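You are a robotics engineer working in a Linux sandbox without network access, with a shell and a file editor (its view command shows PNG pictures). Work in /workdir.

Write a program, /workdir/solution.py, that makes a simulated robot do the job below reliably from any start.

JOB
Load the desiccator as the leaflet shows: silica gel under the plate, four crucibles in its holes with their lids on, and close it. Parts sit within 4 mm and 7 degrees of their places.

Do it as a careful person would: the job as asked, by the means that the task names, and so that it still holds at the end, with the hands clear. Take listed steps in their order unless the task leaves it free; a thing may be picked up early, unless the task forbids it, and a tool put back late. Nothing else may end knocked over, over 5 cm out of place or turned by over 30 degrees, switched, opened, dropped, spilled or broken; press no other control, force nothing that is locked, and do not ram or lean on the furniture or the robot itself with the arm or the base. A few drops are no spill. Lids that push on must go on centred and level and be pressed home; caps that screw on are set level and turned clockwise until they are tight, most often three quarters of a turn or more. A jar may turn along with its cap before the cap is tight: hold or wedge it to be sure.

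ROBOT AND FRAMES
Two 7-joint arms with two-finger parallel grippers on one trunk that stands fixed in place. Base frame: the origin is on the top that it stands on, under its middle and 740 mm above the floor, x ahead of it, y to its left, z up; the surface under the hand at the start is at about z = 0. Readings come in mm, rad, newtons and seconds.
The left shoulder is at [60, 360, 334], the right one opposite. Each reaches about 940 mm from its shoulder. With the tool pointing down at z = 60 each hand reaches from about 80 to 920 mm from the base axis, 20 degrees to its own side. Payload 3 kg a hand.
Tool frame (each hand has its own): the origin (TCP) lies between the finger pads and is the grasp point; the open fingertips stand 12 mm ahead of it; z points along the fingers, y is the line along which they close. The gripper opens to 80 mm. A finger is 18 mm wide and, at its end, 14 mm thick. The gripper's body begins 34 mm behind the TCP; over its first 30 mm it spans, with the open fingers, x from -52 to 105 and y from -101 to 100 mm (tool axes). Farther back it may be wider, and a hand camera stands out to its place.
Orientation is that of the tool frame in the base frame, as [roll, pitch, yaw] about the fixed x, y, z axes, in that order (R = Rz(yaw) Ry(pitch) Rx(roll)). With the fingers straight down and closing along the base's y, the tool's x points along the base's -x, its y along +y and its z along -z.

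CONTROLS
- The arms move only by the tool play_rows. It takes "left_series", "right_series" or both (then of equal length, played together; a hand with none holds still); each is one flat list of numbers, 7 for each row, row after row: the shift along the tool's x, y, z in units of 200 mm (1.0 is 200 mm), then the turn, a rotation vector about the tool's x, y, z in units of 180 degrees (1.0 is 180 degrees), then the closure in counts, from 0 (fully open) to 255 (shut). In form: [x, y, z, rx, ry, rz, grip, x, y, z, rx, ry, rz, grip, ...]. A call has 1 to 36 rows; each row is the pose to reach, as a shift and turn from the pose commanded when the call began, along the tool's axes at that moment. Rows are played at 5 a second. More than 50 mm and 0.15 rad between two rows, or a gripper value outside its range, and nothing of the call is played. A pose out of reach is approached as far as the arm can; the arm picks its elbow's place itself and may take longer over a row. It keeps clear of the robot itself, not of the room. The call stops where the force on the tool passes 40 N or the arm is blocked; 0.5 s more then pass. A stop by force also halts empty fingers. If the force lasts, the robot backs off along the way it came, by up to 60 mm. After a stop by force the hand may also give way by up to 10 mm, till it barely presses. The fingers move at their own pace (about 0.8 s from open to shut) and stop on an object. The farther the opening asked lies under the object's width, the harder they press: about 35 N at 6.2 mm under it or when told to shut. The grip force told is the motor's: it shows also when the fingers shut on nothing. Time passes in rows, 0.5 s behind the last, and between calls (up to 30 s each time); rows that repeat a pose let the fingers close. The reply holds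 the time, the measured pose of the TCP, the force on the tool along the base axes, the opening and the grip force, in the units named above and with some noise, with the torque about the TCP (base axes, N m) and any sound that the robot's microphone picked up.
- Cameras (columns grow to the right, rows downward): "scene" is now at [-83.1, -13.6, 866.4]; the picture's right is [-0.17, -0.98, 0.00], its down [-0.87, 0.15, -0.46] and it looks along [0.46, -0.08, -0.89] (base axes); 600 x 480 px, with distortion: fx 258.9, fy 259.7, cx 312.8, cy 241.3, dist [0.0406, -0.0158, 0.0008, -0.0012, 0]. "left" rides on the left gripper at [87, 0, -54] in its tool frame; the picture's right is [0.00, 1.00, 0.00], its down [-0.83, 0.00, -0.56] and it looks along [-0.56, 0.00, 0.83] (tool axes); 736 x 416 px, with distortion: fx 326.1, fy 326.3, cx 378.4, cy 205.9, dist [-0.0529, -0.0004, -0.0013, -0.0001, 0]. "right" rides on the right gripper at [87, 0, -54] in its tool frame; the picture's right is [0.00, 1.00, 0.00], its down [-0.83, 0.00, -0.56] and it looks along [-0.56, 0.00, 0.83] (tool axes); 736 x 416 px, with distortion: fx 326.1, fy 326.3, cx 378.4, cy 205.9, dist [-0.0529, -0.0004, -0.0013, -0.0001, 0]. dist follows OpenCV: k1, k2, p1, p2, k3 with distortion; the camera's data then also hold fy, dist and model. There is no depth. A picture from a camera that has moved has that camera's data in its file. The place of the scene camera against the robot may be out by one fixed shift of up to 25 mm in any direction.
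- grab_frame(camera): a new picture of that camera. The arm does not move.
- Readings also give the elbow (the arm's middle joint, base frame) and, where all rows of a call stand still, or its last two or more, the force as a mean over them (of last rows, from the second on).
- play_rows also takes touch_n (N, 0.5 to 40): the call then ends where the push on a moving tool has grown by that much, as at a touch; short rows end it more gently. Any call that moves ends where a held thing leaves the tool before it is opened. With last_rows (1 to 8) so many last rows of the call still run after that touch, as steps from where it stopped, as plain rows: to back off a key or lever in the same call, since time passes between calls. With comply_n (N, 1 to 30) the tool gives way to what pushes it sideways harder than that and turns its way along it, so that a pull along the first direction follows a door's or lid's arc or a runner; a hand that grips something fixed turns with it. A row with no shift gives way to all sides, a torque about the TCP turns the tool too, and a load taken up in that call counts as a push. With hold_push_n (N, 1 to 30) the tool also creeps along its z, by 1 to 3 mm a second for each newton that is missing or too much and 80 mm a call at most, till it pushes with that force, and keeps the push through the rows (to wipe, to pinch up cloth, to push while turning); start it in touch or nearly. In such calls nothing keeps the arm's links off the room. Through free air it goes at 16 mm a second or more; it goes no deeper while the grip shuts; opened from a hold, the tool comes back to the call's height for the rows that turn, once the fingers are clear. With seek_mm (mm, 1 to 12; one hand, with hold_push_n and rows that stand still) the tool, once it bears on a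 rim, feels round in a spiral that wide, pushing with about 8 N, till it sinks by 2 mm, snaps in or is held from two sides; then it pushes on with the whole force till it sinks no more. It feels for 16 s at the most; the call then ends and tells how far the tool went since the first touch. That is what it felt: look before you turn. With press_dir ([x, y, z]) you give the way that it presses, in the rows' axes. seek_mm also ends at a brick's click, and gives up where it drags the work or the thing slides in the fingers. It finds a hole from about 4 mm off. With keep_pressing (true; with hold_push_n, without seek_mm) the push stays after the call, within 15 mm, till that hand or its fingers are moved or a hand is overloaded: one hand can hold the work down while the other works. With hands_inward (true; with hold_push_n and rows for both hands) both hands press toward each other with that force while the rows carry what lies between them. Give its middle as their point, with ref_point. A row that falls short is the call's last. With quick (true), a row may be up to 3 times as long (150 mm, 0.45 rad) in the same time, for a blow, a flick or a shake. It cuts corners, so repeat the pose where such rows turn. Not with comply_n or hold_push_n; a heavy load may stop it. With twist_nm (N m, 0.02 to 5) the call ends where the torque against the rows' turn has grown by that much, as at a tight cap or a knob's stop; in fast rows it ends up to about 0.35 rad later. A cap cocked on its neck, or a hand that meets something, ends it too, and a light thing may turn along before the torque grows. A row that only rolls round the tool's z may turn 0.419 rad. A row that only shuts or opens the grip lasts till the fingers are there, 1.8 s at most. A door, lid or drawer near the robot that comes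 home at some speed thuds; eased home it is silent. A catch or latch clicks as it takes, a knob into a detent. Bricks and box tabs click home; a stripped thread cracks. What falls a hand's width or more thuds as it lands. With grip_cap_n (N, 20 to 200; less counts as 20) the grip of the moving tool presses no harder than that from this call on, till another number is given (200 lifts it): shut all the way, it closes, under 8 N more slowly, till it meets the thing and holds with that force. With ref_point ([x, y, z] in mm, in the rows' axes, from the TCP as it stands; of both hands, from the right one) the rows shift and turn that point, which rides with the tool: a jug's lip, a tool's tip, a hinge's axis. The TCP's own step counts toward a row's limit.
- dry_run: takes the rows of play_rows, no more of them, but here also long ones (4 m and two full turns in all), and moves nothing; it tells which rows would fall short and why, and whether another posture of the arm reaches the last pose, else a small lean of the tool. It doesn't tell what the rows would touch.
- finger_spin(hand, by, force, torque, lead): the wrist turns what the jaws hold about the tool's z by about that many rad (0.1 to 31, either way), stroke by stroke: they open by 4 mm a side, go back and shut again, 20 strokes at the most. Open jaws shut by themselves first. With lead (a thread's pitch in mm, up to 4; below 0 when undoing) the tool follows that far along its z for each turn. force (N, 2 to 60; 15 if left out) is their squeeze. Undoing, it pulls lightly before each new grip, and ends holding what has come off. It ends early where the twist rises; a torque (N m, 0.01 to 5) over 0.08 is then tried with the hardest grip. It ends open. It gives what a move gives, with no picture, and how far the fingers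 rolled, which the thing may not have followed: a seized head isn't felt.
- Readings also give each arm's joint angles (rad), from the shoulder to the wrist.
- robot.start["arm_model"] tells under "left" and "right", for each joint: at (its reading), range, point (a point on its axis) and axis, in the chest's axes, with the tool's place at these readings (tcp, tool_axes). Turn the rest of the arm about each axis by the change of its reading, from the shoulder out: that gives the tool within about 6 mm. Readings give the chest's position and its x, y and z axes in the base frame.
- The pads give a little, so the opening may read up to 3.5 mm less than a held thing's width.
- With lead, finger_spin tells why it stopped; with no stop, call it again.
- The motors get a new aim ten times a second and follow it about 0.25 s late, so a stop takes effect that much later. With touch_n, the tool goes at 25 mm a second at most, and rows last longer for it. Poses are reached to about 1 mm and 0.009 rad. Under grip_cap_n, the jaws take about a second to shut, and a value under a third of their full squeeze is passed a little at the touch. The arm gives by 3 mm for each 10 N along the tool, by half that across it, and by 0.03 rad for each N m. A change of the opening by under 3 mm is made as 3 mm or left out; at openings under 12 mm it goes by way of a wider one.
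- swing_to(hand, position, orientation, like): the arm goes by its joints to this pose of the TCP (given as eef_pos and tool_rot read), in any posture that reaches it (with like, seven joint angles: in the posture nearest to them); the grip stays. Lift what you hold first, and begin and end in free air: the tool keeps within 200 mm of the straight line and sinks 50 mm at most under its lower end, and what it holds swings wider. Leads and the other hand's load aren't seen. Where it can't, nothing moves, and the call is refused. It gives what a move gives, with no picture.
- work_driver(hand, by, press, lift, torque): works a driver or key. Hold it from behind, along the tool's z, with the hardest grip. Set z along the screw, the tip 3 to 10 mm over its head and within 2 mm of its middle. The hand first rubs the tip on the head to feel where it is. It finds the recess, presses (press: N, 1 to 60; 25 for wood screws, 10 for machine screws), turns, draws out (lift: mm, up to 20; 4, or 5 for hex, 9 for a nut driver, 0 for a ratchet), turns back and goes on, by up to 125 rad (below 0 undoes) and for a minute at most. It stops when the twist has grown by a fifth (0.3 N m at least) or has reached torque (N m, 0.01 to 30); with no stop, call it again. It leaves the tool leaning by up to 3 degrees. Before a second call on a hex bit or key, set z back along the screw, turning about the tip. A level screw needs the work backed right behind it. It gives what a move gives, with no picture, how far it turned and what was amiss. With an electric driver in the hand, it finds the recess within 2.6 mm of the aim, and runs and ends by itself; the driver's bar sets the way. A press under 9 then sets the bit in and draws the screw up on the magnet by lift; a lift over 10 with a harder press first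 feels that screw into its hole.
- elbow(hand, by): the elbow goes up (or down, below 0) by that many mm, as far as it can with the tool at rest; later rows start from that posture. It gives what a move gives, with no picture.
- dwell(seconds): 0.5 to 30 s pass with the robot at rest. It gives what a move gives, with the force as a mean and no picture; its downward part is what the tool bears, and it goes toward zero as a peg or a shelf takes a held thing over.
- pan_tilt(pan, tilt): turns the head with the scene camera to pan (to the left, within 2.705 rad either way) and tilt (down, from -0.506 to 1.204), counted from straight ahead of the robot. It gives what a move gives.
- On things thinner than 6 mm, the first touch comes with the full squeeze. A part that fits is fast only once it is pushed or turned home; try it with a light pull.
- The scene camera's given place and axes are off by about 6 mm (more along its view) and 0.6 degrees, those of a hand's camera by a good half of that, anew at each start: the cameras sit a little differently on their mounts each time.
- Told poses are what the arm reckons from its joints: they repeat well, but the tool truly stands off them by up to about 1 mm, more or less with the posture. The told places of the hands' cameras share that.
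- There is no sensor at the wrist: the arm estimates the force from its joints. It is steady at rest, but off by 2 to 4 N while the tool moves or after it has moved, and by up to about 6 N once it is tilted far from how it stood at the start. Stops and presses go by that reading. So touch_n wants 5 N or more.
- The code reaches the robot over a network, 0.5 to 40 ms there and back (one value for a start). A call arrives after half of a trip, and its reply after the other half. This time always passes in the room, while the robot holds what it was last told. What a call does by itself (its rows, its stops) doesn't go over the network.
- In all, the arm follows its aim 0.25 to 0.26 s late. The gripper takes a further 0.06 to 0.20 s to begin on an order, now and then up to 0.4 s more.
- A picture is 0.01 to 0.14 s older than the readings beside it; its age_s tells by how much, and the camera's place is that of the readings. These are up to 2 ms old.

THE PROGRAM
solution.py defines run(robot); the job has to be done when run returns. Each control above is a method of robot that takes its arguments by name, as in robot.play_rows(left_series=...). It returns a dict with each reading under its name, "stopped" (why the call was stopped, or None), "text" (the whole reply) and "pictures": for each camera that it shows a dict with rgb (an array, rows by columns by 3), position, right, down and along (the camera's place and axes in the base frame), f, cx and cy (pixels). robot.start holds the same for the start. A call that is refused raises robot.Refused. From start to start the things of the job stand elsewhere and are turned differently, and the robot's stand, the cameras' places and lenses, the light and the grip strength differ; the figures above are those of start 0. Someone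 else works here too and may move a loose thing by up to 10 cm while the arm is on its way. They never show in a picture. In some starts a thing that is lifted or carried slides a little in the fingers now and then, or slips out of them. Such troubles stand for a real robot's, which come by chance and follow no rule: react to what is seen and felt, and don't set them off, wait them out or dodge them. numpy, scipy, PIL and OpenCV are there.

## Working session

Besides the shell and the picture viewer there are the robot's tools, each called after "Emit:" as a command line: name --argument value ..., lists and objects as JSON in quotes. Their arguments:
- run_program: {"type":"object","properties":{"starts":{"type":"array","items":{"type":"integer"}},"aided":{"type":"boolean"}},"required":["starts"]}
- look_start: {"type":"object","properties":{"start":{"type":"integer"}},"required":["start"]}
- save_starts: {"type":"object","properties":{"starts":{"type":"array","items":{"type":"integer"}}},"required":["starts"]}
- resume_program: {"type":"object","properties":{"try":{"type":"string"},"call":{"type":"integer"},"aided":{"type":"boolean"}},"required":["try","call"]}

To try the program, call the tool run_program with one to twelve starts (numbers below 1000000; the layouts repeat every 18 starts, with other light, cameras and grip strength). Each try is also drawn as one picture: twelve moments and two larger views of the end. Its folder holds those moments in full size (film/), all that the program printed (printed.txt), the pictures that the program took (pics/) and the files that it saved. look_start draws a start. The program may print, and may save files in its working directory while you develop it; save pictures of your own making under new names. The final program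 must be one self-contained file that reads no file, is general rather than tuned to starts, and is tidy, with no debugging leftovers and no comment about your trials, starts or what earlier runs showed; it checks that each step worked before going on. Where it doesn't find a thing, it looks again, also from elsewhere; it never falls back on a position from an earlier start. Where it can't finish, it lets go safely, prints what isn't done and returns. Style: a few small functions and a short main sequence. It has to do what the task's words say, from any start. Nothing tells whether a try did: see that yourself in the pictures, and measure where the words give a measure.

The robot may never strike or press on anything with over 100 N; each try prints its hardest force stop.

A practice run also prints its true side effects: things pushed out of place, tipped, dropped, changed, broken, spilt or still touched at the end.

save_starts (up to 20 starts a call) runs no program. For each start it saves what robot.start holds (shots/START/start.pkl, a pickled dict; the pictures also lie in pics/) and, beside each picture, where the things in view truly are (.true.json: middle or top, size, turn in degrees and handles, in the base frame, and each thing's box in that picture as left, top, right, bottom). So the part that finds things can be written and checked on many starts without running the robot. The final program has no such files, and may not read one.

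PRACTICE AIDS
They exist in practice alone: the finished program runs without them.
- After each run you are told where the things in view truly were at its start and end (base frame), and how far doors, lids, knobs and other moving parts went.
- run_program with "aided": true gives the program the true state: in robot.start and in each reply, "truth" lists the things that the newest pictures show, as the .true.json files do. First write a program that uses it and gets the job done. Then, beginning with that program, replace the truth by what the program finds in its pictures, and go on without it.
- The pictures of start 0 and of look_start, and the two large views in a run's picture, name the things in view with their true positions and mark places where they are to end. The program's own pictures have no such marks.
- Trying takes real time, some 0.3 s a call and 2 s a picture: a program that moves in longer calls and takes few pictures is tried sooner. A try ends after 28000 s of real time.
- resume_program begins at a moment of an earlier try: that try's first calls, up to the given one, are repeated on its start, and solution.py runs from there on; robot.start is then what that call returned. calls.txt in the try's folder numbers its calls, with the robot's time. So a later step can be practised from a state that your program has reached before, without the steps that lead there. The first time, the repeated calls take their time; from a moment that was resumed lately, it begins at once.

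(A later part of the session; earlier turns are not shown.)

```bash
cd /workdir && ls && wc -l src/*.py && cat src/30_arms.py
```

```text
dev
old
pics
runs
shots
solution.py
src
start0
tmp.png
   19 src/00_head.py
  124 src/10_parts.py
   95 src/20_kin.py
  236 src/25_vision.py
  204 src/30_arms.py
  122 src/40_bench.py
  364 src/50_job.py
 1164 total
# ---------------------------------------------------------------- moving among the things

CRUISE = 120.  # height above the bench at which a hand and its load travel
REST = np.array([.8, -.3, -.8, 1.9, .2, 1.3, 0])
YAWS = np.radians(np.arange(-180, 180, 15))


@dataclass(eq=False)
class Way:
    """Tool axes and the straight run of points that the tool is to follow with them."""
    axes: np.ndarray
    points: np.ndarray
    cost: float = 0.
    note: object = None


class Arms:
    """Both arms, with a map of what they must keep clear of."""

    def __init__(self, robot):
        self.robot, self.read = robot, dict(robot.start)
        self.things, self.leaflet = [], None
        self.grip = dict.fromkeys(HANDS, 0)
        self.active = None  # the hand that is at work; the other one rests
        self.held = None  # what it holds, posed in the tool's frame
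        self.random = np.random.default_rng(0)

    def call(self, control, **arguments):
        reply = getattr(self.robot, control)(**arguments)
        self.read.update(reply)
        if self.held and ("left the tool" in str(reply["stopped"]) or self.opening < self.held.part.width - 6):
            self.held = None
            raise Lost("a part slipped out of the fingers")
        return reply

    @property
    def opening(self):
        return self.read[self.active + "_grip_width"]

    def pose(self):
        axes = Rotation.from_euler("xyz", self.read[self.active + "_tool_rot"]).as_matrix()
        return np.array(self.read[self.active + "_eef_pos"]), axes

    def joints(self, hand):
        return np.array(self.read[hand + "_joint angles"])

    def rows(self, points, axes, step):
        """The rows that lead from the present pose through the points, in steps of at most that length."""
        here, now = self.pose()
        swing = Rotation.from_matrix(now.T @ axes).as_rotvec()
        path = [here]
        for point in np.reshape(points, (-1, 3)):
            count = int(max(np.linalg.norm(point - path[-1]) / step, np.linalg.norm(swing) / .1)) + 1
            path += list(np.linspace(path[-1], point, count + 1)[1:])
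        shares = np.linspace(0, 1, len(path))[1:, None]
        rows = np.c_[(path[1:] - here) @ now / 200, shares * swing / np.pi, 0 * shares + self.grip[self.active]]
        return {self.active + "_series": rows.ravel().tolist()}

    def move(self, points, axes, step=25., **options):
        """A straight move. True if it was not stopped."""
        return not self.call("play_rows", **self.rows(points, axes, step), **options)["stopped"]

    def set_grip(self, opening, **options):
        self.grip[self.active] = grip = int(round(255 * (1 - np.clip(opening, 0, 80) / 80)))
        self.call("play_rows", **{self.active + "_series": 2 * [0, 0, 0, 0, 0, 0, grip]}, **options)

    def extra_balls(self, hand, opening):
        """Balls that fill the fingers and what they hold, in the tool's frame."""
        if not self.held or hand != self.active:
            return finger_balls(opening)
        rim = ring(max(self.held.part.radius - 22, 0), 10, count=8)[:, :3]
        return np.vstack([finger_balls(opening), np.c_[self.held.foot + rim @ self.held.axes.T, np.full(8, 22)]])

    def room_gaps(self, points, skip=()):
        """Distance of each point from the things on the bench, the leaflet, and the shelf and wall behind it."""
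        posts = [(*t.foot[:2], t.part.radius, t.foot[2] + t.part.height) for t in self.things if t not in skip]
        gaps = np.minimum(points[:, 0] + 350, 850 - abs(points[:, 1]))
        if posts:
            gaps = np.minimum(gaps, post_gaps(points, np.array(posts)))
        return np.minimum(gaps, card_gaps(points, self.leaflet) - 5) if self.leaflet else gaps

    def gaps(self, hand, q, opening, skip=(), floor=None):
        """The clearance of each posture. Without a floor, the fingers and their load may come down to the bench."""
        other = HANDS[hand == "left"]
        other_arm = arm_balls(other, REST if other == self.active else self.joints(other), [finger_balls(80)])
        extra = self.extra_balls(hand, opening)
        centres, radii = arm_balls(hand, q, [extra])
        room = self.room_gaps(centres[:, INNER:].reshape(-1, 3), skip).reshape(len(q), -1) - radii[INNER:]
        low = centres[..., 2] - radii
        low = low[:, :-len(extra)] + 10 if floor is None else low - floor
        return np.minimum.reduce([self_gaps(centres, radii, np.column_stack(other_arm)), room.min(1), low.min(1)])

    def best_posture(self, hand, way, opening, skip):
        """The cost and the first posture of the arm's best run along a way, or None."""
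        chain = postures(hand, way.points[0], way.axes)[:, None]
        for point in way.points[1:]:
            q = postures(hand, point, way.axes)
            if not len(q) or not len(chain):
                return None
            jumps = cdist(chain[:, -1], q)
            chain = np.concatenate([chain, q[jumps.argmin(1), None]], 1)[jumps.min(1) < .55]
        chain = chain[frames(hand, chain)[3][0][..., 2].min(1) > 380]
        if not len(chain):
            return None
        gap = self.gaps(hand, chain.reshape(-1, 7), opening, skip).reshape(len(chain), -1).min(1)
        first = chain[:, 0]
        cost = (np.maximum(35 - gap, 0) ** 2 / 100 + 50 * np.maximum(.35 - joint_room(chain).min(1), 0) ** 2
                + abs(first) @ [0, 0, .3, 0, .4, 0, 0] + .15 * np.linalg.norm(first - self.joints(hand), axis=1))
        cost[gap < 6] = np.inf
        return (cost.min() + .6 * (hand != self.active), first[cost.argmin()]) if cost.min() < np.inf else None

    def ranked(self, hands, ways, opening, skip):
        """Yields cost, hand, way and posture, the cheapest first. hands maps each hand to a cost of using it."""
        waiting = sorted(((way.cost + extra, hand, way) for way in ways for hand, extra in hands.items()),
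                         key=lambda entry: -entry[0])
        ready = []
        while waiting or ready:
            if ready and (not waiting or ready[-1][0] <= waiting[-1][0] + 1.5):
                yield ready.pop()
                continue
            cost, hand, way = waiting.pop()
            best = self.best_posture(hand, way, opening, skip)
            if best:
                ready = sorted(ready + [(cost + best[0], hand, way, best[1])], key=lambda entry: -entry[0])

    def cost(self, hands, ways, opening, skip):
        return next(self.ranked(hands, ways, opening, skip), [np.inf])[0]

    def route(self, goal, tilt):
        """Postures that lead to the goal by straight joint moves, clear of everything and with the load upright."""
        hand, start, opening = self.active, self.joints(self.active), self.opening
        ends = np.array([start, goal])
        centres, radii = arm_balls(hand, ends, [self.extra_balls(hand, opening)])
        margin = min(25., self.gaps(hand, ends, opening, floor=-np.inf).min() - 4)
        floor = min(CRUISE, (centres[..., 2] - radii).min()) - 15 - margin
        ups = frames(hand, ends)[-1][1][:, 2]
        tilt += np.arccos(min(ups[0] @ ups[1], 1))

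        def clear(q):
            level = not self.held or frames(hand, q)[-1][1][:, 2] @ ups[0] > np.cos(tilt)
            return level & (self.gaps(hand, q, opening, floor=floor) > margin)

        def passable(a, b):
            return clear(np.linspace(a, b, int(abs(a - b).max() / .04) + 3)[1:-1]).all()

        if passable(start, goal):
            return [goal]
        nodes = []
        for _ in range(100):
            near, axes = frames(hand, ends[self.random.integers(2)])[-1]
            point = near * [.8, .8, 0] + [80, 0, 0] + self.random.uniform([-150, -150, 150], [150, 150, 420])
            q = postures(hand, point, turn("z", self.random.uniform(-np.pi, np.pi)) @ axes, 40)
            nodes += list(self.random.permutation(q)[:3])
        nodes = np.vstack([ends, np.array(nodes)[clear(np.array(nodes))]])
        lengths, checked = cdist(nodes, nodes) + .4, set()
        for _ in range(250):
            previous = dijkstra(lengths, indices=1, return_predecessors=True)[1]
            if previous[0] < 0:
                break
            path = [0]
            while path[-1] != 1:
                path.append(previous[path[-1]])
            for a, b in zip(path, path[1:]):
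                if (a, b) not in checked and not passable(nodes[a], nodes[b]):
                    lengths[a, b] = lengths[b, a] = np.inf
                    break
                checked.add((a, b))
            else:
                return list(nodes[path[1:]])
        return None

    def swing(self, goal):
        """Takes the arm to a posture. False if there is no way."""
        hand = self.active
        path = next(filter(None, (self.route(goal, tilt) for tilt in (.2, .6, 1.2))), None)
        for node in path or []:
            start = self.joints(hand)
            for q in np.linspace(start, node, int(abs(node - start).max() / 1.3) + 2)[1:]:
                position, axes = frames(hand, q)[-1]
                try:
                    reply = self.call("swing_to", hand=hand, position=position.tolist(), like=q.tolist(),
                                      orientation=Rotation.from_matrix(axes).as_euler("xyz").tolist())
                except self.robot.Refused:
                    return False
                if reply["stopped"]:
                    return False
        return bool(path)

    def park(self):
        if self.active and not self.swing(REST):
            raise Stuck(f"the {self.active} arm finds no way to its rest")
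        self.active = None

    def reach(self, hands, ways, opening, skip=()):
        """Brings a hand to the first point of the best way that it can follow. Gives that way."""
        for _, (_, hand, way, q) in zip(range(12), self.ranked(hands, ways, opening, skip)):
            if hand != self.active:
                self.park()
                self.active = hand
            if self.swing(q) and "fall short" not in self.robot.dry_run(**self.rows(way.points, way.axes, 45))["text"]:
                return way
        raise Stuck("no arm gets there")
```

```bash
cd /workdir && cat src/50_job.py
```

```text
# ---------------------------------------------------------------- handling

GRIP_N, TOUCH_N = 30, 6
LEANS = {0: 0, 15: 6, -15: 6, -30: 6, -45: 7, 27: 8, -56: 9}  # degrees, and what each costs: it means a second grasp
LOWEST = 61.  # of the TCP in the desiccator; below that the hand would sit on the flange
BOTH = dict.fromkeys(HANDS, 0)


def grasp_point(thing, axes):
    """Where the TCP goes so that the pads lie on the thing's axis."""
    reach_down = 9 * (abs(axes[2, 0]) + abs(axes[2, 2]))
    return thing.foot + max(thing.part.hold_z, thing.part.floor_z + reach_down) * thing.axes[:, 2] - 3 * axes[:, 2]


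def grasp_ways(thing, yaws=None):
    """Ways along the tool's axis to a grasp, from well above or, at a cost, from close by."""
    if yaws is not None:
        choices = [(yaw, 0, 0) for yaw in yaws]
    elif thing.part.fallen:  # the fingers close about across it, and the hand leans so that it has far to turn
        skews = abs(np.sin(YAWS) * np.sin(thing.part.fallen))
        leans = np.where(np.cos(YAWS) > 0, min(LEANS), max(LEANS))
        choices = [(thing.pose[5] + yaw, lean, 25 * skew + abs(lean - best) / 5) for lean in LEANS
                   for yaw, skew, best in zip(YAWS, skews, leans) if skew < .5 and abs(np.cos(yaw)) > .1]
    else:
        choices = [(yaw, lean, cost) for lean, cost in LEANS.items() for yaw in YAWS]
    choices = [(pointing(yaw, np.radians(lean)), cost) for yaw, lean, cost in choices]
    return [Way(axes, grasp_point(thing, axes) - np.outer([back, back / 2, 0], axes[:, 2]), cost + extra)
            for axes, cost in choices for back, extra in ((CRUISE, 0), (60, 2))]


class Handler(Bench):
    """Takes things up and sets them down."""

    def grasp_cost(self, thing, hands, skip=()):
        return self.cost(hands, grasp_ways(thing), thing.part.width + 22, [thing, *skip])

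    def stays(self, thing):
        """Looks at a thing once more. False if it is no longer where the map had it."""
        view, mapped = self.view(), thing.pose.copy()
        if match([view], thing, self.scene())[1] < .25:  # too little of it could show from here
            return True
        seen = self.locate(view, thing, LOOSE if self.within(thing) else LEVEL)
        turned = thing.part.fallen % np.pi and abs(thing.pose[5] - mapped[5]) > .2
        return seen and not turned and apart(thing.foot, mapped) < 8

    def close_in(self, thing, way):
        """Goes down a way to a grasp, looking again from afar and from close by. False if the thing has moved."""
        if not self.stays(thing):
            return False
        short = thing.part.height - thing.part.hold_z + 26
        self.move(grasp_point(thing, way.axes) - short * way.axes[:, 2], way.axes)
        if not self.within(thing) and not self.stays(thing):
            return False
        return self.move(grasp_point(thing, way.axes), way.axes, step=5, touch_n=8)

    def pick(self, thing, hands, yaws=None):
        inside = self.within(thing)
        opening = thing.part.width + (thing.part.play if inside else 22)
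        tried = []
        while len(tried) < 5:
            ways = grasp_ways(thing, yaws)
            for way, other in product(ways, tried):  # after a miss it is better to come from another side
                way.cost += 3 * max(way.axes[:, 0] @ other.axes[:, 0], 0)
            way = self.reach(hands, ways, opening, self.desiccator() if inside else [thing])
            tried.append(way)
            self.set_grip(opening)
            if self.close_in(thing, way):
                self.set_grip(0, grip_cap_n=GRIP_N)
                if abs(self.opening - thing.part.width) < 4:
                    position, axes = self.pose()
                    self.things.remove(thing)
                    self.held = thing.moved(-position @ axes, axes.T)
                    self.move([position + 15 * UP, way.points[0]], way.axes)
                    return
                self.set_grip(opening)
            self.move([self.pose()[0] - 20 * way.axes[:, 2], way.points[0]], way.axes)
        raise Lost(f"the {thing.kind} could not be grasped")

    def hang(self, axes):
        """From the TCP to the point under the held thing's middle, as low as the thing reaches."""
        thing, part = self.held.moved(0, axes), self.held.part
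        depth = (part.hull @ thing.axes[2]).min() if part.fallen else 0
        return thing.foot + np.r_[thing.axes[:2, 2] * part.height / 2, depth]

    def lower(self, spot, axes):
        """Takes the held thing straight down to a spot. False if it met something on the way."""
        end, inside = spot - self.hang(axes), apart(spot, self.bowl.foot) < 80
        self.move([[*end[:2], self.pose()[0][2] - 10], end + (115 - spot[2] if inside else 25) * UP], axes)
        end[2] = max(end[2], LOWEST * inside)
        if self.move(end + 4 * UP, axes, step=4, touch_n=TOUCH_N):
            self.move(end, axes, step=1, touch_n=TOUCH_N)
        return self.pose()[0][2] - end[2] < 2.3

    def release(self, z):
        """Lets go of the held thing, which is to come to rest at that height."""
        thing, self.held = self.held.moved(*self.pose()), None
        self.set_grip(thing.part.width + thing.part.play)
        thing.pose[2:5] = z, 0, 0
        self.things.append(thing)

    def withdraw(self):
        """Backs the hand up and out of the things."""
        position, axes = self.pose()
        if position[2] < 170:
            self.move([position - 25 * axes[:, 2], position - 25 * axes[:, 2] + (170 - position[2]) * UP], axes)

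    def set_aside(self):
        """Sets the held thing down on a free patch of the bench, as nearly upright as the hand can turn it."""
        held, spots = self.held, np.array([(x, y, 0.) for x in range(200, 640, 40) for y in range(-400, 401, 40)])
        room = np.minimum(self.room_gaps(spots + 20 * UP), post_gaps(spots, KEEP_OUT) - 40) - held.part.radius
        costs = np.maximum(70 - room, 0) / 10 + np.linalg.norm(spots - [400, 0, 0], axis=1) / 70
        lean = -np.arcsin(held.axes[0, 2]) - np.sign(held.axes[0, 0]) * held.part.fallen
        turns = [pointing(yaw, lean.clip(*np.radians([min(LEANS), max(LEANS)]))) for yaw in YAWS[::2]]
        ways = [Way(axes, spots[i] - self.hang(axes) + np.outer([100, 50, 0], UP), costs[i], spots[i])
                for i in np.flatnonzero(room > 20) for axes in turns]
        way = self.reach({self.active: 0}, ways, held.part.width + held.part.play)
        self.feel_held(self.view())
        self.lower(way.note, way.axes)
        self.release(0)
        self.withdraw()
        if held.part.fallen:
            self.survey()

    def slide_bowl(self, goal):
        """Takes the desiccator by its flange and slides it over the bench."""
        shift, opening = goal - self.bowl.foot, BOWL.width + 8
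        ways = []
        for side, yaw in product((1, -1), (1, -1)):
            flange = side * 85 * shift / np.linalg.norm(shift) + 91 * UP
            points = self.bowl.foot + flange + [CRUISE * UP, 0 * UP, shift]
            ways.append(Way(pointing(np.arctan2(shift[1], shift[0]) + yaw * np.pi / 2), points, 1 - side, flange))
        way = self.reach(BOTH, ways, opening, self.desiccator())
        self.set_grip(opening)
        if not self.locate(self.view(), self.bowl):
            raise Lost("the desiccator is gone")
        point = self.bowl.foot + way.note
        self.move(point + 30 * UP, way.axes)
        if self.move(point, way.axes, step=5, touch_n=8):
            self.set_grip(0, grip_cap_n=GRIP_N)
            self.move(point + shift, way.axes, step=2, touch_n=25)
            self.set_grip(opening)
        self.move(self.pose()[0] + CRUISE * UP, way.axes)
        self.locate(self.view(), self.bowl)

    def make_room(self, thing):
        """Clears the way to a thing: sets a neighbour aside, or else slides the desiccator a little away from it."""
        others = [other for other in self.things if other is not thing and other not in self.desiccator()]
        for other in sorted(others, key=lambda other: apart(other.foot, thing.foot) - other.part.radius)[:3]:
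            if max(self.grasp_cost(thing, BOTH, [other]), self.grasp_cost(other, BOTH)) < np.inf:
                self.pick(other, BOTH)
                return self.set_aside()
        spots = self.home + ring(40, 0, count=16)[:, :3]
        spots = spots[self.room_gaps(spots + 10 * UP, self.desiccator()) > BOWL.radius]
        goal = max(spots, key=lambda spot: apart(spot, thing.foot), default=self.bowl.foot)
        if apart(goal, self.bowl.foot) < 10 or self.grasp_cost(thing, BOTH, self.desiccator()) == np.inf:
            raise Stuck(f"no arm gets at the {thing.kind}")
        self.slide_bowl(goal)


# ---------------------------------------------------------------- the job

class Loader(Handler):
    """Puts the parts in their seats and checks them there."""

    def seat(self, step):
        """Where the foot of a step's part belongs, and the thing that it sits on."""
        part = STEPS[step]
        host = self.placed[1] if part is CRUCIBLE else self.placed[step - 4] if part is LID else self.bowl
        foot = host.foot + (host.axes @ HOLES[step - 2] if part is CRUCIBLE else 0)
        return np.r_[foot[:2], part.seat_z], host

    def seat_yaws(self, step):
        """The plate goes in square, as the leaflet shows it. Near the wall, the fingers have to close along it."""
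        if self.held and self.held.part is PLATE:
            return np.radians([45, 135, 225, 315]) - self.held.moved(0, pointing(0)).pose[5]
        x, y, _ = self.seat(step)[0] - self.bowl.foot
        return np.arctan2(y, x) + np.array([0, np.pi]) if np.hypot(x, y) > 20 else YAWS

    def seat_ways(self, step, hang):
        """Ways from above the desiccator down to a seat, for a part whose foot lies at hang in the tool's frame."""
        ways = []
        for axes in map(pointing, self.seat_yaws(step)):
            end = self.seat(step)[0] - axes @ hang
            heights = [ABOVE - 40, 140, max(end[2], LOWEST)]
            ways.append(Way(axes, np.array([self.bowl.foot + ABOVE * UP] + [[*end[:2], z] for z in heights])))
        return ways

    def fetch(self, part, step):
        """Takes up such a part with the fingers straight down, in a hand that can take it to the step's seat."""
        ways = self.seat_ways(step, (part.hold_z + 3) * UP)
        costs = {hand: self.cost({hand: 0}, ways, part.width + part.play, self.desiccator()) for hand in HANDS}
        hands = {hand: min(cost - min(costs.values()), 8) for hand, cost in costs.items()}
        for _ in range(8):
            costs = {thing: self.grasp_cost(thing, hands) for thing in self.loose(part.kind)}
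            if not costs:
                raise Lost(f"no {part.kind} is to be seen")
            thing = min(costs, key=costs.get)
            if costs[thing] == np.inf:
                self.make_room(thing)
                continue
            self.pick(thing, hands)
            if hands[self.active] < 8 and thing.part is part and self.held.axes[2, 2] < -.99:
                return
            self.set_aside()
        raise Stuck(f"no hand can take a {part.kind} to its place")

    def rack(self):
        """The plate with the rims of the crucibles in it, which show how it is turned once they hide its holes."""
        rims = [CRUCIBLE.edges[0] + [*hole[:2], CRUCIBLE.seat_z - PLATE.seat_z, 0, 0, 0]
                for step, hole in enumerate(HOLES, 2) if step in self.placed]
        return Thing(replace(PLATE, edges=PLATE.edges + rims), self.placed[1].pose)

    def look_in(self, step):
        """A picture from above the desiccator, with the desiccator and the host of a step's part measured in it."""
        view = self.view()
        if not self.locate(view, self.bowl):
            raise Lost("the desiccator is gone")
        host = self.seat(step)[1]
        if host is not self.bowl:
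            self.locate(view, self.rack() if host.part is PLATE else host, SHIFTED)
        return view

    def levelled(self, axes):
        """These tool axes, leaned a little if the held part would otherwise come down askew."""
        thing = self.held.moved(0, axes)
        lean = min(thing.tilt - .7 / thing.part.radius, .085)
        return cv2.Rodrigues(thing.pose[3:] * [-1, -1, 0] * lean / thing.tilt)[0] @ axes if lean > 0 else axes

    def put_in(self, step):
        """Seats the held part and lets go of it. If it does not go in, it is set aside for a fresh grasp."""
        opening = self.held.part.width + self.held.part.play
        for _ in range(3):
            way = self.reach({self.active: 0}, self.seat_ways(step, self.held.foot), opening, self.desiccator())
            self.feel_held(self.look_in(step))
            if apart(self.bowl.foot, way.points[0]) > 8:
                continue
            seated = self.lower(self.seat(step)[0], self.levelled(way.axes))
            if seated:
                self.release(STEPS[step].seat_z)
            self.withdraw()
            self.move(way.points[0], way.axes)
            if seated:
                return
        self.set_aside()

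    def sits(self, thing, step):
        """Whether a part in the desiccator is well within 4 mm and 7 degrees of its seat."""
        if not self.active or np.linalg.norm(self.pose()[0] - self.bowl.foot - ABOVE * UP) > 20:
            self.hover(BOTH)
        part = thing.part
        for _ in range(2):
            view = self.look_in(step)
            thing.pose[2:5] = part.seat_z, 0, 0
            seen = self.locate(view, thing, LOOSE)
            if seen and thing.tilt < np.radians(5) and abs(thing.foot[2] - part.seat_z) < 3:
                thing.pose[2:5] = part.seat_z, 0, 0
                fit([view], thing, LEVEL, self.scene(), (3, 1))
                if apart(thing.foot, self.seat(step)[0]) < part.slack:
                    return True
            posture = self.joints(self.active)
            self.swing(np.r_[posture[:6], posture[6] + (2 if posture[6] < -.8 else -2)])
        if not seen:
            self.things.remove(thing)
            raise Lost(f"the {thing.kind} does not show in the desiccator")
        return False

    def centre(self, tin):
        """The fingers cannot reach the tin on the desiccator's floor, so it is drawn along with a crucible's foot."""
        self.fetch(CRUCIBLE, 0)
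        lag, heading = .5, 0 * UP  # by how much the tin stays behind the hand, and which way it was drawn last
        for _ in range(5):
            way = self.reach({self.active: 0}, self.seat_ways(0, self.held.foot), 45, self.desiccator())
            view = self.look_in(0)
            self.feel_held(view)
            miss = (self.bowl.foot - tin.foot) * [1, 1, 0] if self.locate(view, tin) else 0 * UP
            if np.linalg.norm(miss) < 1.5:
                break
            lag, heading = np.clip(lag + miss @ heading, 0, 5), miss / np.linalg.norm(miss)
            self.lower(tin.foot + (TIN.height - 2.5) * UP, way.axes)
            position, axes = self.pose()
            self.move(position + miss + lag * heading - .7 * UP, axes, step=2)
            self.move([self.pose()[0] + 30 * UP, way.points[0]], axes)
        self.set_aside()

    def search(self, step):
        """Frees the hand and maps the bench afresh. A part that stays missing may have fallen into its seat."""
        self.withdraw()
        if self.held:
            self.set_aside()
        self.set_grip(30)
        self.survey()
        part = STEPS[step]
        if self.missing(part.kind) and not any(map(self.within, self.loose(part.kind))):
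            self.things.append(standing(part, self.seat(step)[0]))

    def advance(self, step):
        """Does what a step needs next. True once its part is seen to sit in its seat."""
        part = STEPS[step]
        thing = next(filter(self.within, self.loose(part.kind)), None)
        if not thing:
            self.fetch(part, step)
            self.put_in(step)
        elif self.sits(thing, step):
            self.placed[step] = thing
        elif part is TIN:
            self.centre(thing)
        else:  # on the bench it stands straight again for a fresh grasp
            self.pick(thing, BOTH, self.seat_yaws(step))
            self.set_aside()
        return step in self.placed

    def load(self, step):
        """Sees to it that a step's part sits in its seat."""
        self.placed.pop(step, None)
        lost = False
        for _ in range(12):
            try:
                if lost:
                    self.search(step)
                lost = False
                if self.advance(step):
                    return
            except Lost:
                lost = True
        raise Stuck(f"the {STEPS[step].kind} would not go into its place")

    def get_ready(self):
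        """Lifts both hands above everything before the arms swing to their rests."""
        for hand in HANDS:
            self.active, self.grip[hand] = hand, 160
            position, axes = self.pose()
            self.move([*position[:2], 450], axes, step=40)
        for hand in HANDS:
            self.active = hand
            self.park()

    def stand_down(self):
        """Sets down whatever is still held and takes the hands away."""
        with suppress(Stuck, Lost):
            if self.held:
                self.withdraw()
                self.set_aside()
        with suppress(Stuck, Lost):
            if self.active:
                self.withdraw()
                self.park()


# Each crucible is looked at again before the lids go on, and each lid before the cover.
ORDER = [0, 1, 2, 3, 4, 5, 2, 3, 4, 6, 7, 8, 9, 6, 7, 8, 10]


def run(robot):
    loader = Loader(robot)
    try:
        loader.get_ready()
        loader.survey()
        for step in ORDER:
            loader.load(step)
        print("The desiccator is loaded and closed.")
    except (Stuck, robot.Refused) as why:
        left = [part.kind for step, part in enumerate(STEPS) if step not in loader.placed]
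        print(f"Stopped: {why}. Not in place: {', '.join(left)}.")
    loader.stand_down()
```

```bash
cd /workdir && cat src/00_head.py src/10_parts.py src/20_kin.py
```

```text
"""Loads a desiccator: gel tin, plate, four crucibles, their lids, and the glass cover.

Lengths are in mm and angles in rad, in the base frame unless said otherwise.
"""
from contextlib import suppress
from dataclasses import dataclass, replace
from itertools import product

import cv2
import numpy as np
from scipy.ndimage import map_coordinates, maximum_filter
from scipy.optimize import least_squares
from scipy.sparse.csgraph import dijkstra
from scipy.spatial.distance import cdist
from scipy.spatial.transform import Rotation

UP = np.array([0., 0., 1.])
HANDS = ("left", "right")


class Stuck(Exception):
    """A step that cannot be done."""


class Lost(Exception):
    """A part is not where it was thought to be."""


def turn(axis, angle):
    """Rotation matrices about a base axis ("y" or "z") for any array of angles."""
    c, s, o = np.cos(angle), np.sin(angle), np.zeros_like(angle)
    rows = [c, -s, o, s, c, o, o, o, o + 1] if axis == "z" else [c, o, s, o, o + 1, o, -s, o, c]
    return np.stack(rows, -1).reshape(np.shape(angle) + (3, 3))


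def apart(a, b):
    """The level distance between two points."""
    return np.hypot(a[0] - b[0], a[1] - b[1])


# ---------------------------------------------------------------- the parts

def ring(radius, z, side=1, centre=(0, 0), count=48):
    """Points and directions along a circular edge that is brighter inside (side 1) or outside (side -1)."""
    angle = np.linspace(0, 2 * np.pi, count, endpoint=False)
    out = np.c_[np.cos(angle), np.sin(angle), 0 * angle]
    return np.c_[radius * out + [*centre, z], side * np.cross(UP, out)]


def line(start, end, count):
    """Points and directions along a straight edge that is brighter on its left."""
    return np.c_[np.linspace(start, end, count), np.tile(np.subtract(end, start) / count, (count, 1))]


@dataclass(eq=False)
class Part:
    kind: str
    radius: float
    height: float
    edges: list  # what shows of it, the first being the one to search for; without any, its outline does
    discs: list = ()  # what it hides, as flat rings: outer radius, height, inner radius
    sure: float = .6  # the share of its edges that has to show
    width: float = 0.  # between the fingers
    play: float = 15.  # how much wider they open in the desiccator
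    hold_z: float = 0.  # where the middle of the pads goes, above its foot
    floor_z: float = 2.  # the lowest that a fingertip may go
    seat_z: float = 0.  # height of its foot in the desiccator
    slack: float = 3.  # how far its rim may be off there
    yaws: tuple = (0.,)  # the ways of being turned that look different
    fallen: float = 0.  # by how much it has tipped over toward its x axis
    hull: np.ndarray = None  # points round a fallen part


def fallen(kind, degrees, width, profile, edges=()):
    """A part that lies tipped over. Its profile gives radii and heights, counted from where the fingers take it."""
    tip = turn("y", np.radians(degrees))
    hull = np.vstack([ring(*circle)[:, :3] for circle in profile]) @ tip.T
    lift = -hull[:, 2].min() * UP
    return Part(kind, np.hypot(*hull[:, :2].T).max(), np.ptp(hull[:, 2]),
                [np.c_[edge[:, :3] @ tip.T + lift, edge[:, 3:] @ tip.T] for edge in edges],
                sure=.55, width=width, hold_z=lift[2], fallen=np.radians(degrees), hull=hull + lift,
                yaws=np.radians(range(0, 360, 45 if degrees < 180 else 360)))


HOLES = 47. * np.array([(1, 0, 0), (0, 1, 0), (-1, 0, 0), (0, -1, 0)])
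CARD_HALF, CARD_DEPTH, CARD_TOP = 210., 193., np.array([137., 265.])  # its top edge: how far back, how high
LEAFLET = Part("leaflet", 0, 0, [line((0, CARD_HALF, 0), (0, -CARD_HALF, 0), 40),
                                 line((0, -CARD_HALF, 0), (68, -CARD_HALF, 132), 20),
                                 line((68, CARD_HALF, 132), (0, CARD_HALF, 0), 20)])
BOWL = Part("bowl", 93, 92, [np.r_[ring(93.7, 92, count=96), ring(76.3, 92, -1)]], [(95, 91.9, 75)], width=17.4)
COVER = Part("cover", 93, 75, [ring(93.7, 6, count=96), ring(17, 71)], [(18, 70.9, 0), (18, 60, 0)],
             width=33.7, hold_z=67, floor_z=57, seat_z=92)
PLATE = Part("plate", 74, 47, [ring(74, 6.5, count=96)] + [ring(14.6, 6.5, -1, hole[:2], 24) for hole in HOLES],
             [(75, 6.4, 0), (10, 32, 0), (10, 39, 0), (10, 47, 0)],
             width=17.6, hold_z=39, floor_z=20, seat_z=42, yaws=np.radians(range(0, 90, 10)))
TIN = Part("tin", 29, 24, [ring(29.2, 24), ring(27.3, 24, -1)], [(30, z, 0) for z in (0, 12, 23.9)],
           sure=.22, width=57, play=12, hold_z=23, floor_z=5, seat_z=6, slack=2.5)
CRUCIBLE = Part("crucible", 19.5, 37, [np.r_[ring(19.75, 37), ring(17.95, 37, -1)]],
                [(12, 1, 0), (17.5, 17, 0), (20.2, 36.9, 0)],
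                sure=.4, width=38.6, play=5.5, hold_z=31.5, floor_z=10, seat_z=32, slack=1.4)  # a lean of 4 degrees
LID = Part("lid", 22, 24, [ring(22, 7.3)], [(23, 7.2, 0), (6, 16, 0), (6, 24, 0)],
           sure=.7, width=10.9, hold_z=20.5, floor_z=11.5, seat_z=62.7)
FALLEN = [[fallen("tin", 90, 57, [(29, -12), (29, 12)], [ring(29, -12)[16:33], ring(29, 12, -1)[16:33]]),
           fallen("tin", 180, 57, [(29, -12), (29, 12)], [ring(29, -12, -1)])],  # it only shines where it faces up
          [fallen("crucible", degrees, 37, [(10.5, -22), (19.75, 15)]) for degrees in (76, 180)],
          [fallen("lid", 138, 43, [(14, -7.3), (22, -3), (22, 0), (4.6, 16.7)])]]
STEPS = [TIN, PLATE] + 4 * [CRUCIBLE] + 4 * [LID] + [COVER]


@dataclass(eq=False)
class Thing:
    part: Part
    pose: np.ndarray  # the middle of its underside, its tilt as a turn about x and y, and its yaw

    @property
    def kind(self):
        return self.part.kind

    @property
    def foot(self):
        return self.pose[:3]

    @property
    def axes(self):
        return cv2.Rodrigues(self.pose[3:] * [1, 1, 0])[0] @ turn("z", self.pose[5])

    @property
    def tilt(self):
        return np.hypot(*self.pose[3:5])

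    def moved(self, position, axes):
        """This thing, posed in a frame with that origin and those axes, as posed outside that frame."""
        axes, foot = axes @ self.axes, position + axes @ self.foot
        heading = np.arctan2(axes[1, 2], axes[0, 2])
        tilt = np.arccos(axes[2, 2].clip(-1, 1)) * np.array([-np.sin(heading), np.cos(heading), 0])
        spin = cv2.Rodrigues(tilt)[0].T @ axes
        return Thing(self.part, np.r_[foot, tilt[:2], np.arctan2(spin[1, 0], spin[0, 0])])


def standing(part, foot, yaw=0.):
    return Thing(part, np.r_[foot, 0, 0, yaw].astype(float))


# ---------------------------------------------------------------- arm geometry

MIRROR = {"left": np.array([1., -1., 1.]), "right": np.ones(3)}  # the left arm mirrors the right one
SHOULDER = np.array([60., -360., 334.])
UPPER_ARM, FOREARM, WRIST = np.array([[82.5, 0, 316], [-82.5, 0, 384], [-88, 0, 207]])
JOINT_RANGE = np.array([[-2.862, -1.727, -2.862, .105, -2.862, -.575, -3.647],
                        [2.862, 1.727, 2.862, 3.036, 2.862, 2.4, 2.076]])
LINK_BALLS = [np.array(balls, float) for balls in (  # x, y, z, radius in the frame of each joint
    [(0, -15, -110, 58), (0, -45, -55, 58), (0, -72, 0, 58), (0, -20, 0, 58)],
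    [(0, 25, 0, 58), (0, 72, 0, 58), (0, 45, 55, 58), (0, 15, 110, 58), (0, 0, 165, 58)],
    [(0, 0, 220, 58), (40, 25, 270, 58), (82, 54, 316, 58)],
    [(0, -54, 0, 58), (-40, -25, 48, 58), (-82, 0, 95, 58)],
    [(0, 0, -235, 58), (0, 20, -185, 55), (0, 65, -130, 38), (0, 85, -70, 38), (0, 78, 0, 54)],
    [(0, 0, 0, 54), (-44, 0, -25, 50), (-88, 0, -36, 48), (-88, 0, 20, 48)],
    [(0, 0, -130, 46), (0, -62, -124, 28), (-36, 0, -76, 22), (92, 0, -62, 19), (55, 0, -80, 14)]
    + [(-43, y, -58, 13) for y in (-12, 12)]
    + [(0, y, -56, 23) for y in range(-81, 82, 27)] + [(0, y, -80, 32) for y in range(-72, 73, 48)])]
INNER, MIDDLE = 10, 17  # the balls before INNER are the shoulder's; those from MIDDLE on the wrist's and the hand's
FEET = np.array([(0, 0, 52, 80), (40, 0, 26, 110), (0, 0, 32, 110)]  # x, y, radius, top
                + [(x, s * 360, r, top) for s in (1, -1) for x, r, top in ((60, 62, 200), (0, 75, 110))])
KEEP_OUT = np.array([(60, s * 360, r, top) for s in (1, -1) for r, top in ((101, 140), (85, 160))])  # the robot's own
MAST = np.array([(-.23 * h, 0, 110 + h, 28) for h in range(0, 720, 40)])


def pointing(yaw, lean=0.):
    """Tool axes with the fingers down, the camera looking toward yaw and the fingers leaning that way."""
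    return turn("z", float(yaw)) @ turn("y", np.pi - lean)


def frames(hand, q):
    """Origin and axes of each joint's frame for the postures q; the last one is the tool."""
    mirror, origin, axes, out = MIRROR[hand], np.broadcast_to(SHOULDER, q.shape[:-1] + (3,)), np.eye(3), []
    for joint, link in enumerate([0 * UP, 0 * UP, UPPER_ARM, FOREARM, 0 * UP, WRIST, 0 * UP]):
        axes = axes @ turn("zy"[joint % 2], q[..., joint])
        out.append((origin * mirror, mirror[:, None] * axes * mirror))
        origin = origin + axes @ link
    return out


def postures(hand, position, axes, count=90):
    """The postures that give a tool pose, solved in closed form for a fan of last-joint angles."""
    mirror, q7 = MIRROR[hand], np.tile(np.linspace(*JOINT_RANGE[:, 6], count), 4)
    wrist_sign, shoulder_sign = np.repeat([[1, -1, 1, -1], [1, 1, -1, -1]], count, axis=1)
    sixth = (mirror[:, None] * axes * mirror) @ turn("z", -q7)
    reach = position * mirror - SHOULDER - sixth @ WRIST
    a, b = np.linalg.norm([UPPER_ARM, FOREARM], axis=1)
    with np.errstate(invalid="ignore"):
        q4 = np.arccos(UPPER_ARM @ FOREARM / (a * b)) + np.arccos(((reach ** 2).sum(1) - a * a - b * b) / (2 * a * b))
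        v, u = turn("y", -q4) @ UPPER_ARM + FOREARM, np.einsum("nji,nj->ni", sixth, reach)
        q6 = np.arctan2(-u[:, 0], u[:, 2]) + wrist_sign * np.arccos(v[:, 2] / np.hypot(u[:, 0], u[:, 2]))
    w = np.einsum("nij,nj->ni", turn("y", q6), u) * np.sign(v[:, :1])
    q5 = -np.arctan2(w[:, 1], w[:, 0])
    third = sixth @ turn("y", -q6) @ turn("z", -q5) @ turn("y", -q4)
    side = third * shoulder_sign[:, None, None]
    q = np.c_[np.arctan2(side[:, 1, 2], side[:, 0, 2]), shoulder_sign * np.arccos(third[:, 2, 2].clip(-1, 1)),
              np.arctan2(side[:, 2, 1], -side[:, 2, 0]), q4, q5, (q6 + 2) % (2 * np.pi) - 2, q7]
    return q[(joint_room(q) > .04) & (q[:, 5] > .12)]  # a wrist bent backward cannot be swung back under load


def joint_room(q):
    return np.minimum(q - JOINT_RANGE[0], JOINT_RANGE[1] - q).min(-1)


def arm_balls(hand, q, extra=()):
    """Centres and radii of the balls that fill the arm, and of extra ones that ride on the tool."""
    links = [balls * [*MIRROR[hand], 1] for balls in LINK_BALLS]
    links[-1] = np.vstack([links[-1], *extra])
    centres = [origin[..., None, :] + balls[:, :3] @ np.swapaxes(axes, -1, -2)
               for (origin, axes), balls in zip(frames(hand, q), links)]
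    return np.concatenate(centres, -2), np.concatenate(links)[:, 3]


def finger_balls(opening):
    return np.array([(0, s * (opening / 2 + out), z, r) for s in (1, -1) for out, z, r in ((7, 2, 10), (14, -22, 13))])


def post_gaps(points, posts):
    """Distance of each point from the nearest of some upright cylinders."""
    aside = cdist(points[:, :2], posts[:, :2]) - posts[:, 2]
    above = points[:, 2:] - posts[:, 3]
    return np.where((aside > 0) & (above > 0), np.hypot(aside, above), np.maximum(aside, above)).min(1)


def self_gaps(centres, radii, other_arm):
    """For each posture, the least distance of the arm from itself, the robot's fixed parts and the other arm."""
    points, shape = centres.reshape(-1, 3), centres.shape[:2]
    fixed = np.vstack([MAST, other_arm])
    gaps = (cdist(points, fixed[:, :3]) - fixed[:, 3]).min(1).reshape(shape) - radii
    feet = np.minimum(post_gaps(points, FEET).reshape(shape) - radii,
                      6 + 3 * (post_gaps(points, KEEP_OUT).reshape(shape) - radii))
    own = np.linalg.norm(centres[:, MIDDLE:, None] - centres[:, None, :INNER], axis=-1)
    own -= radii[MIDDLE:, None] + radii[:INNER]
    return np.minimum.reduce([gaps.min(1), feet[:, INNER:].min(1), own.min((1, 2))])
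```

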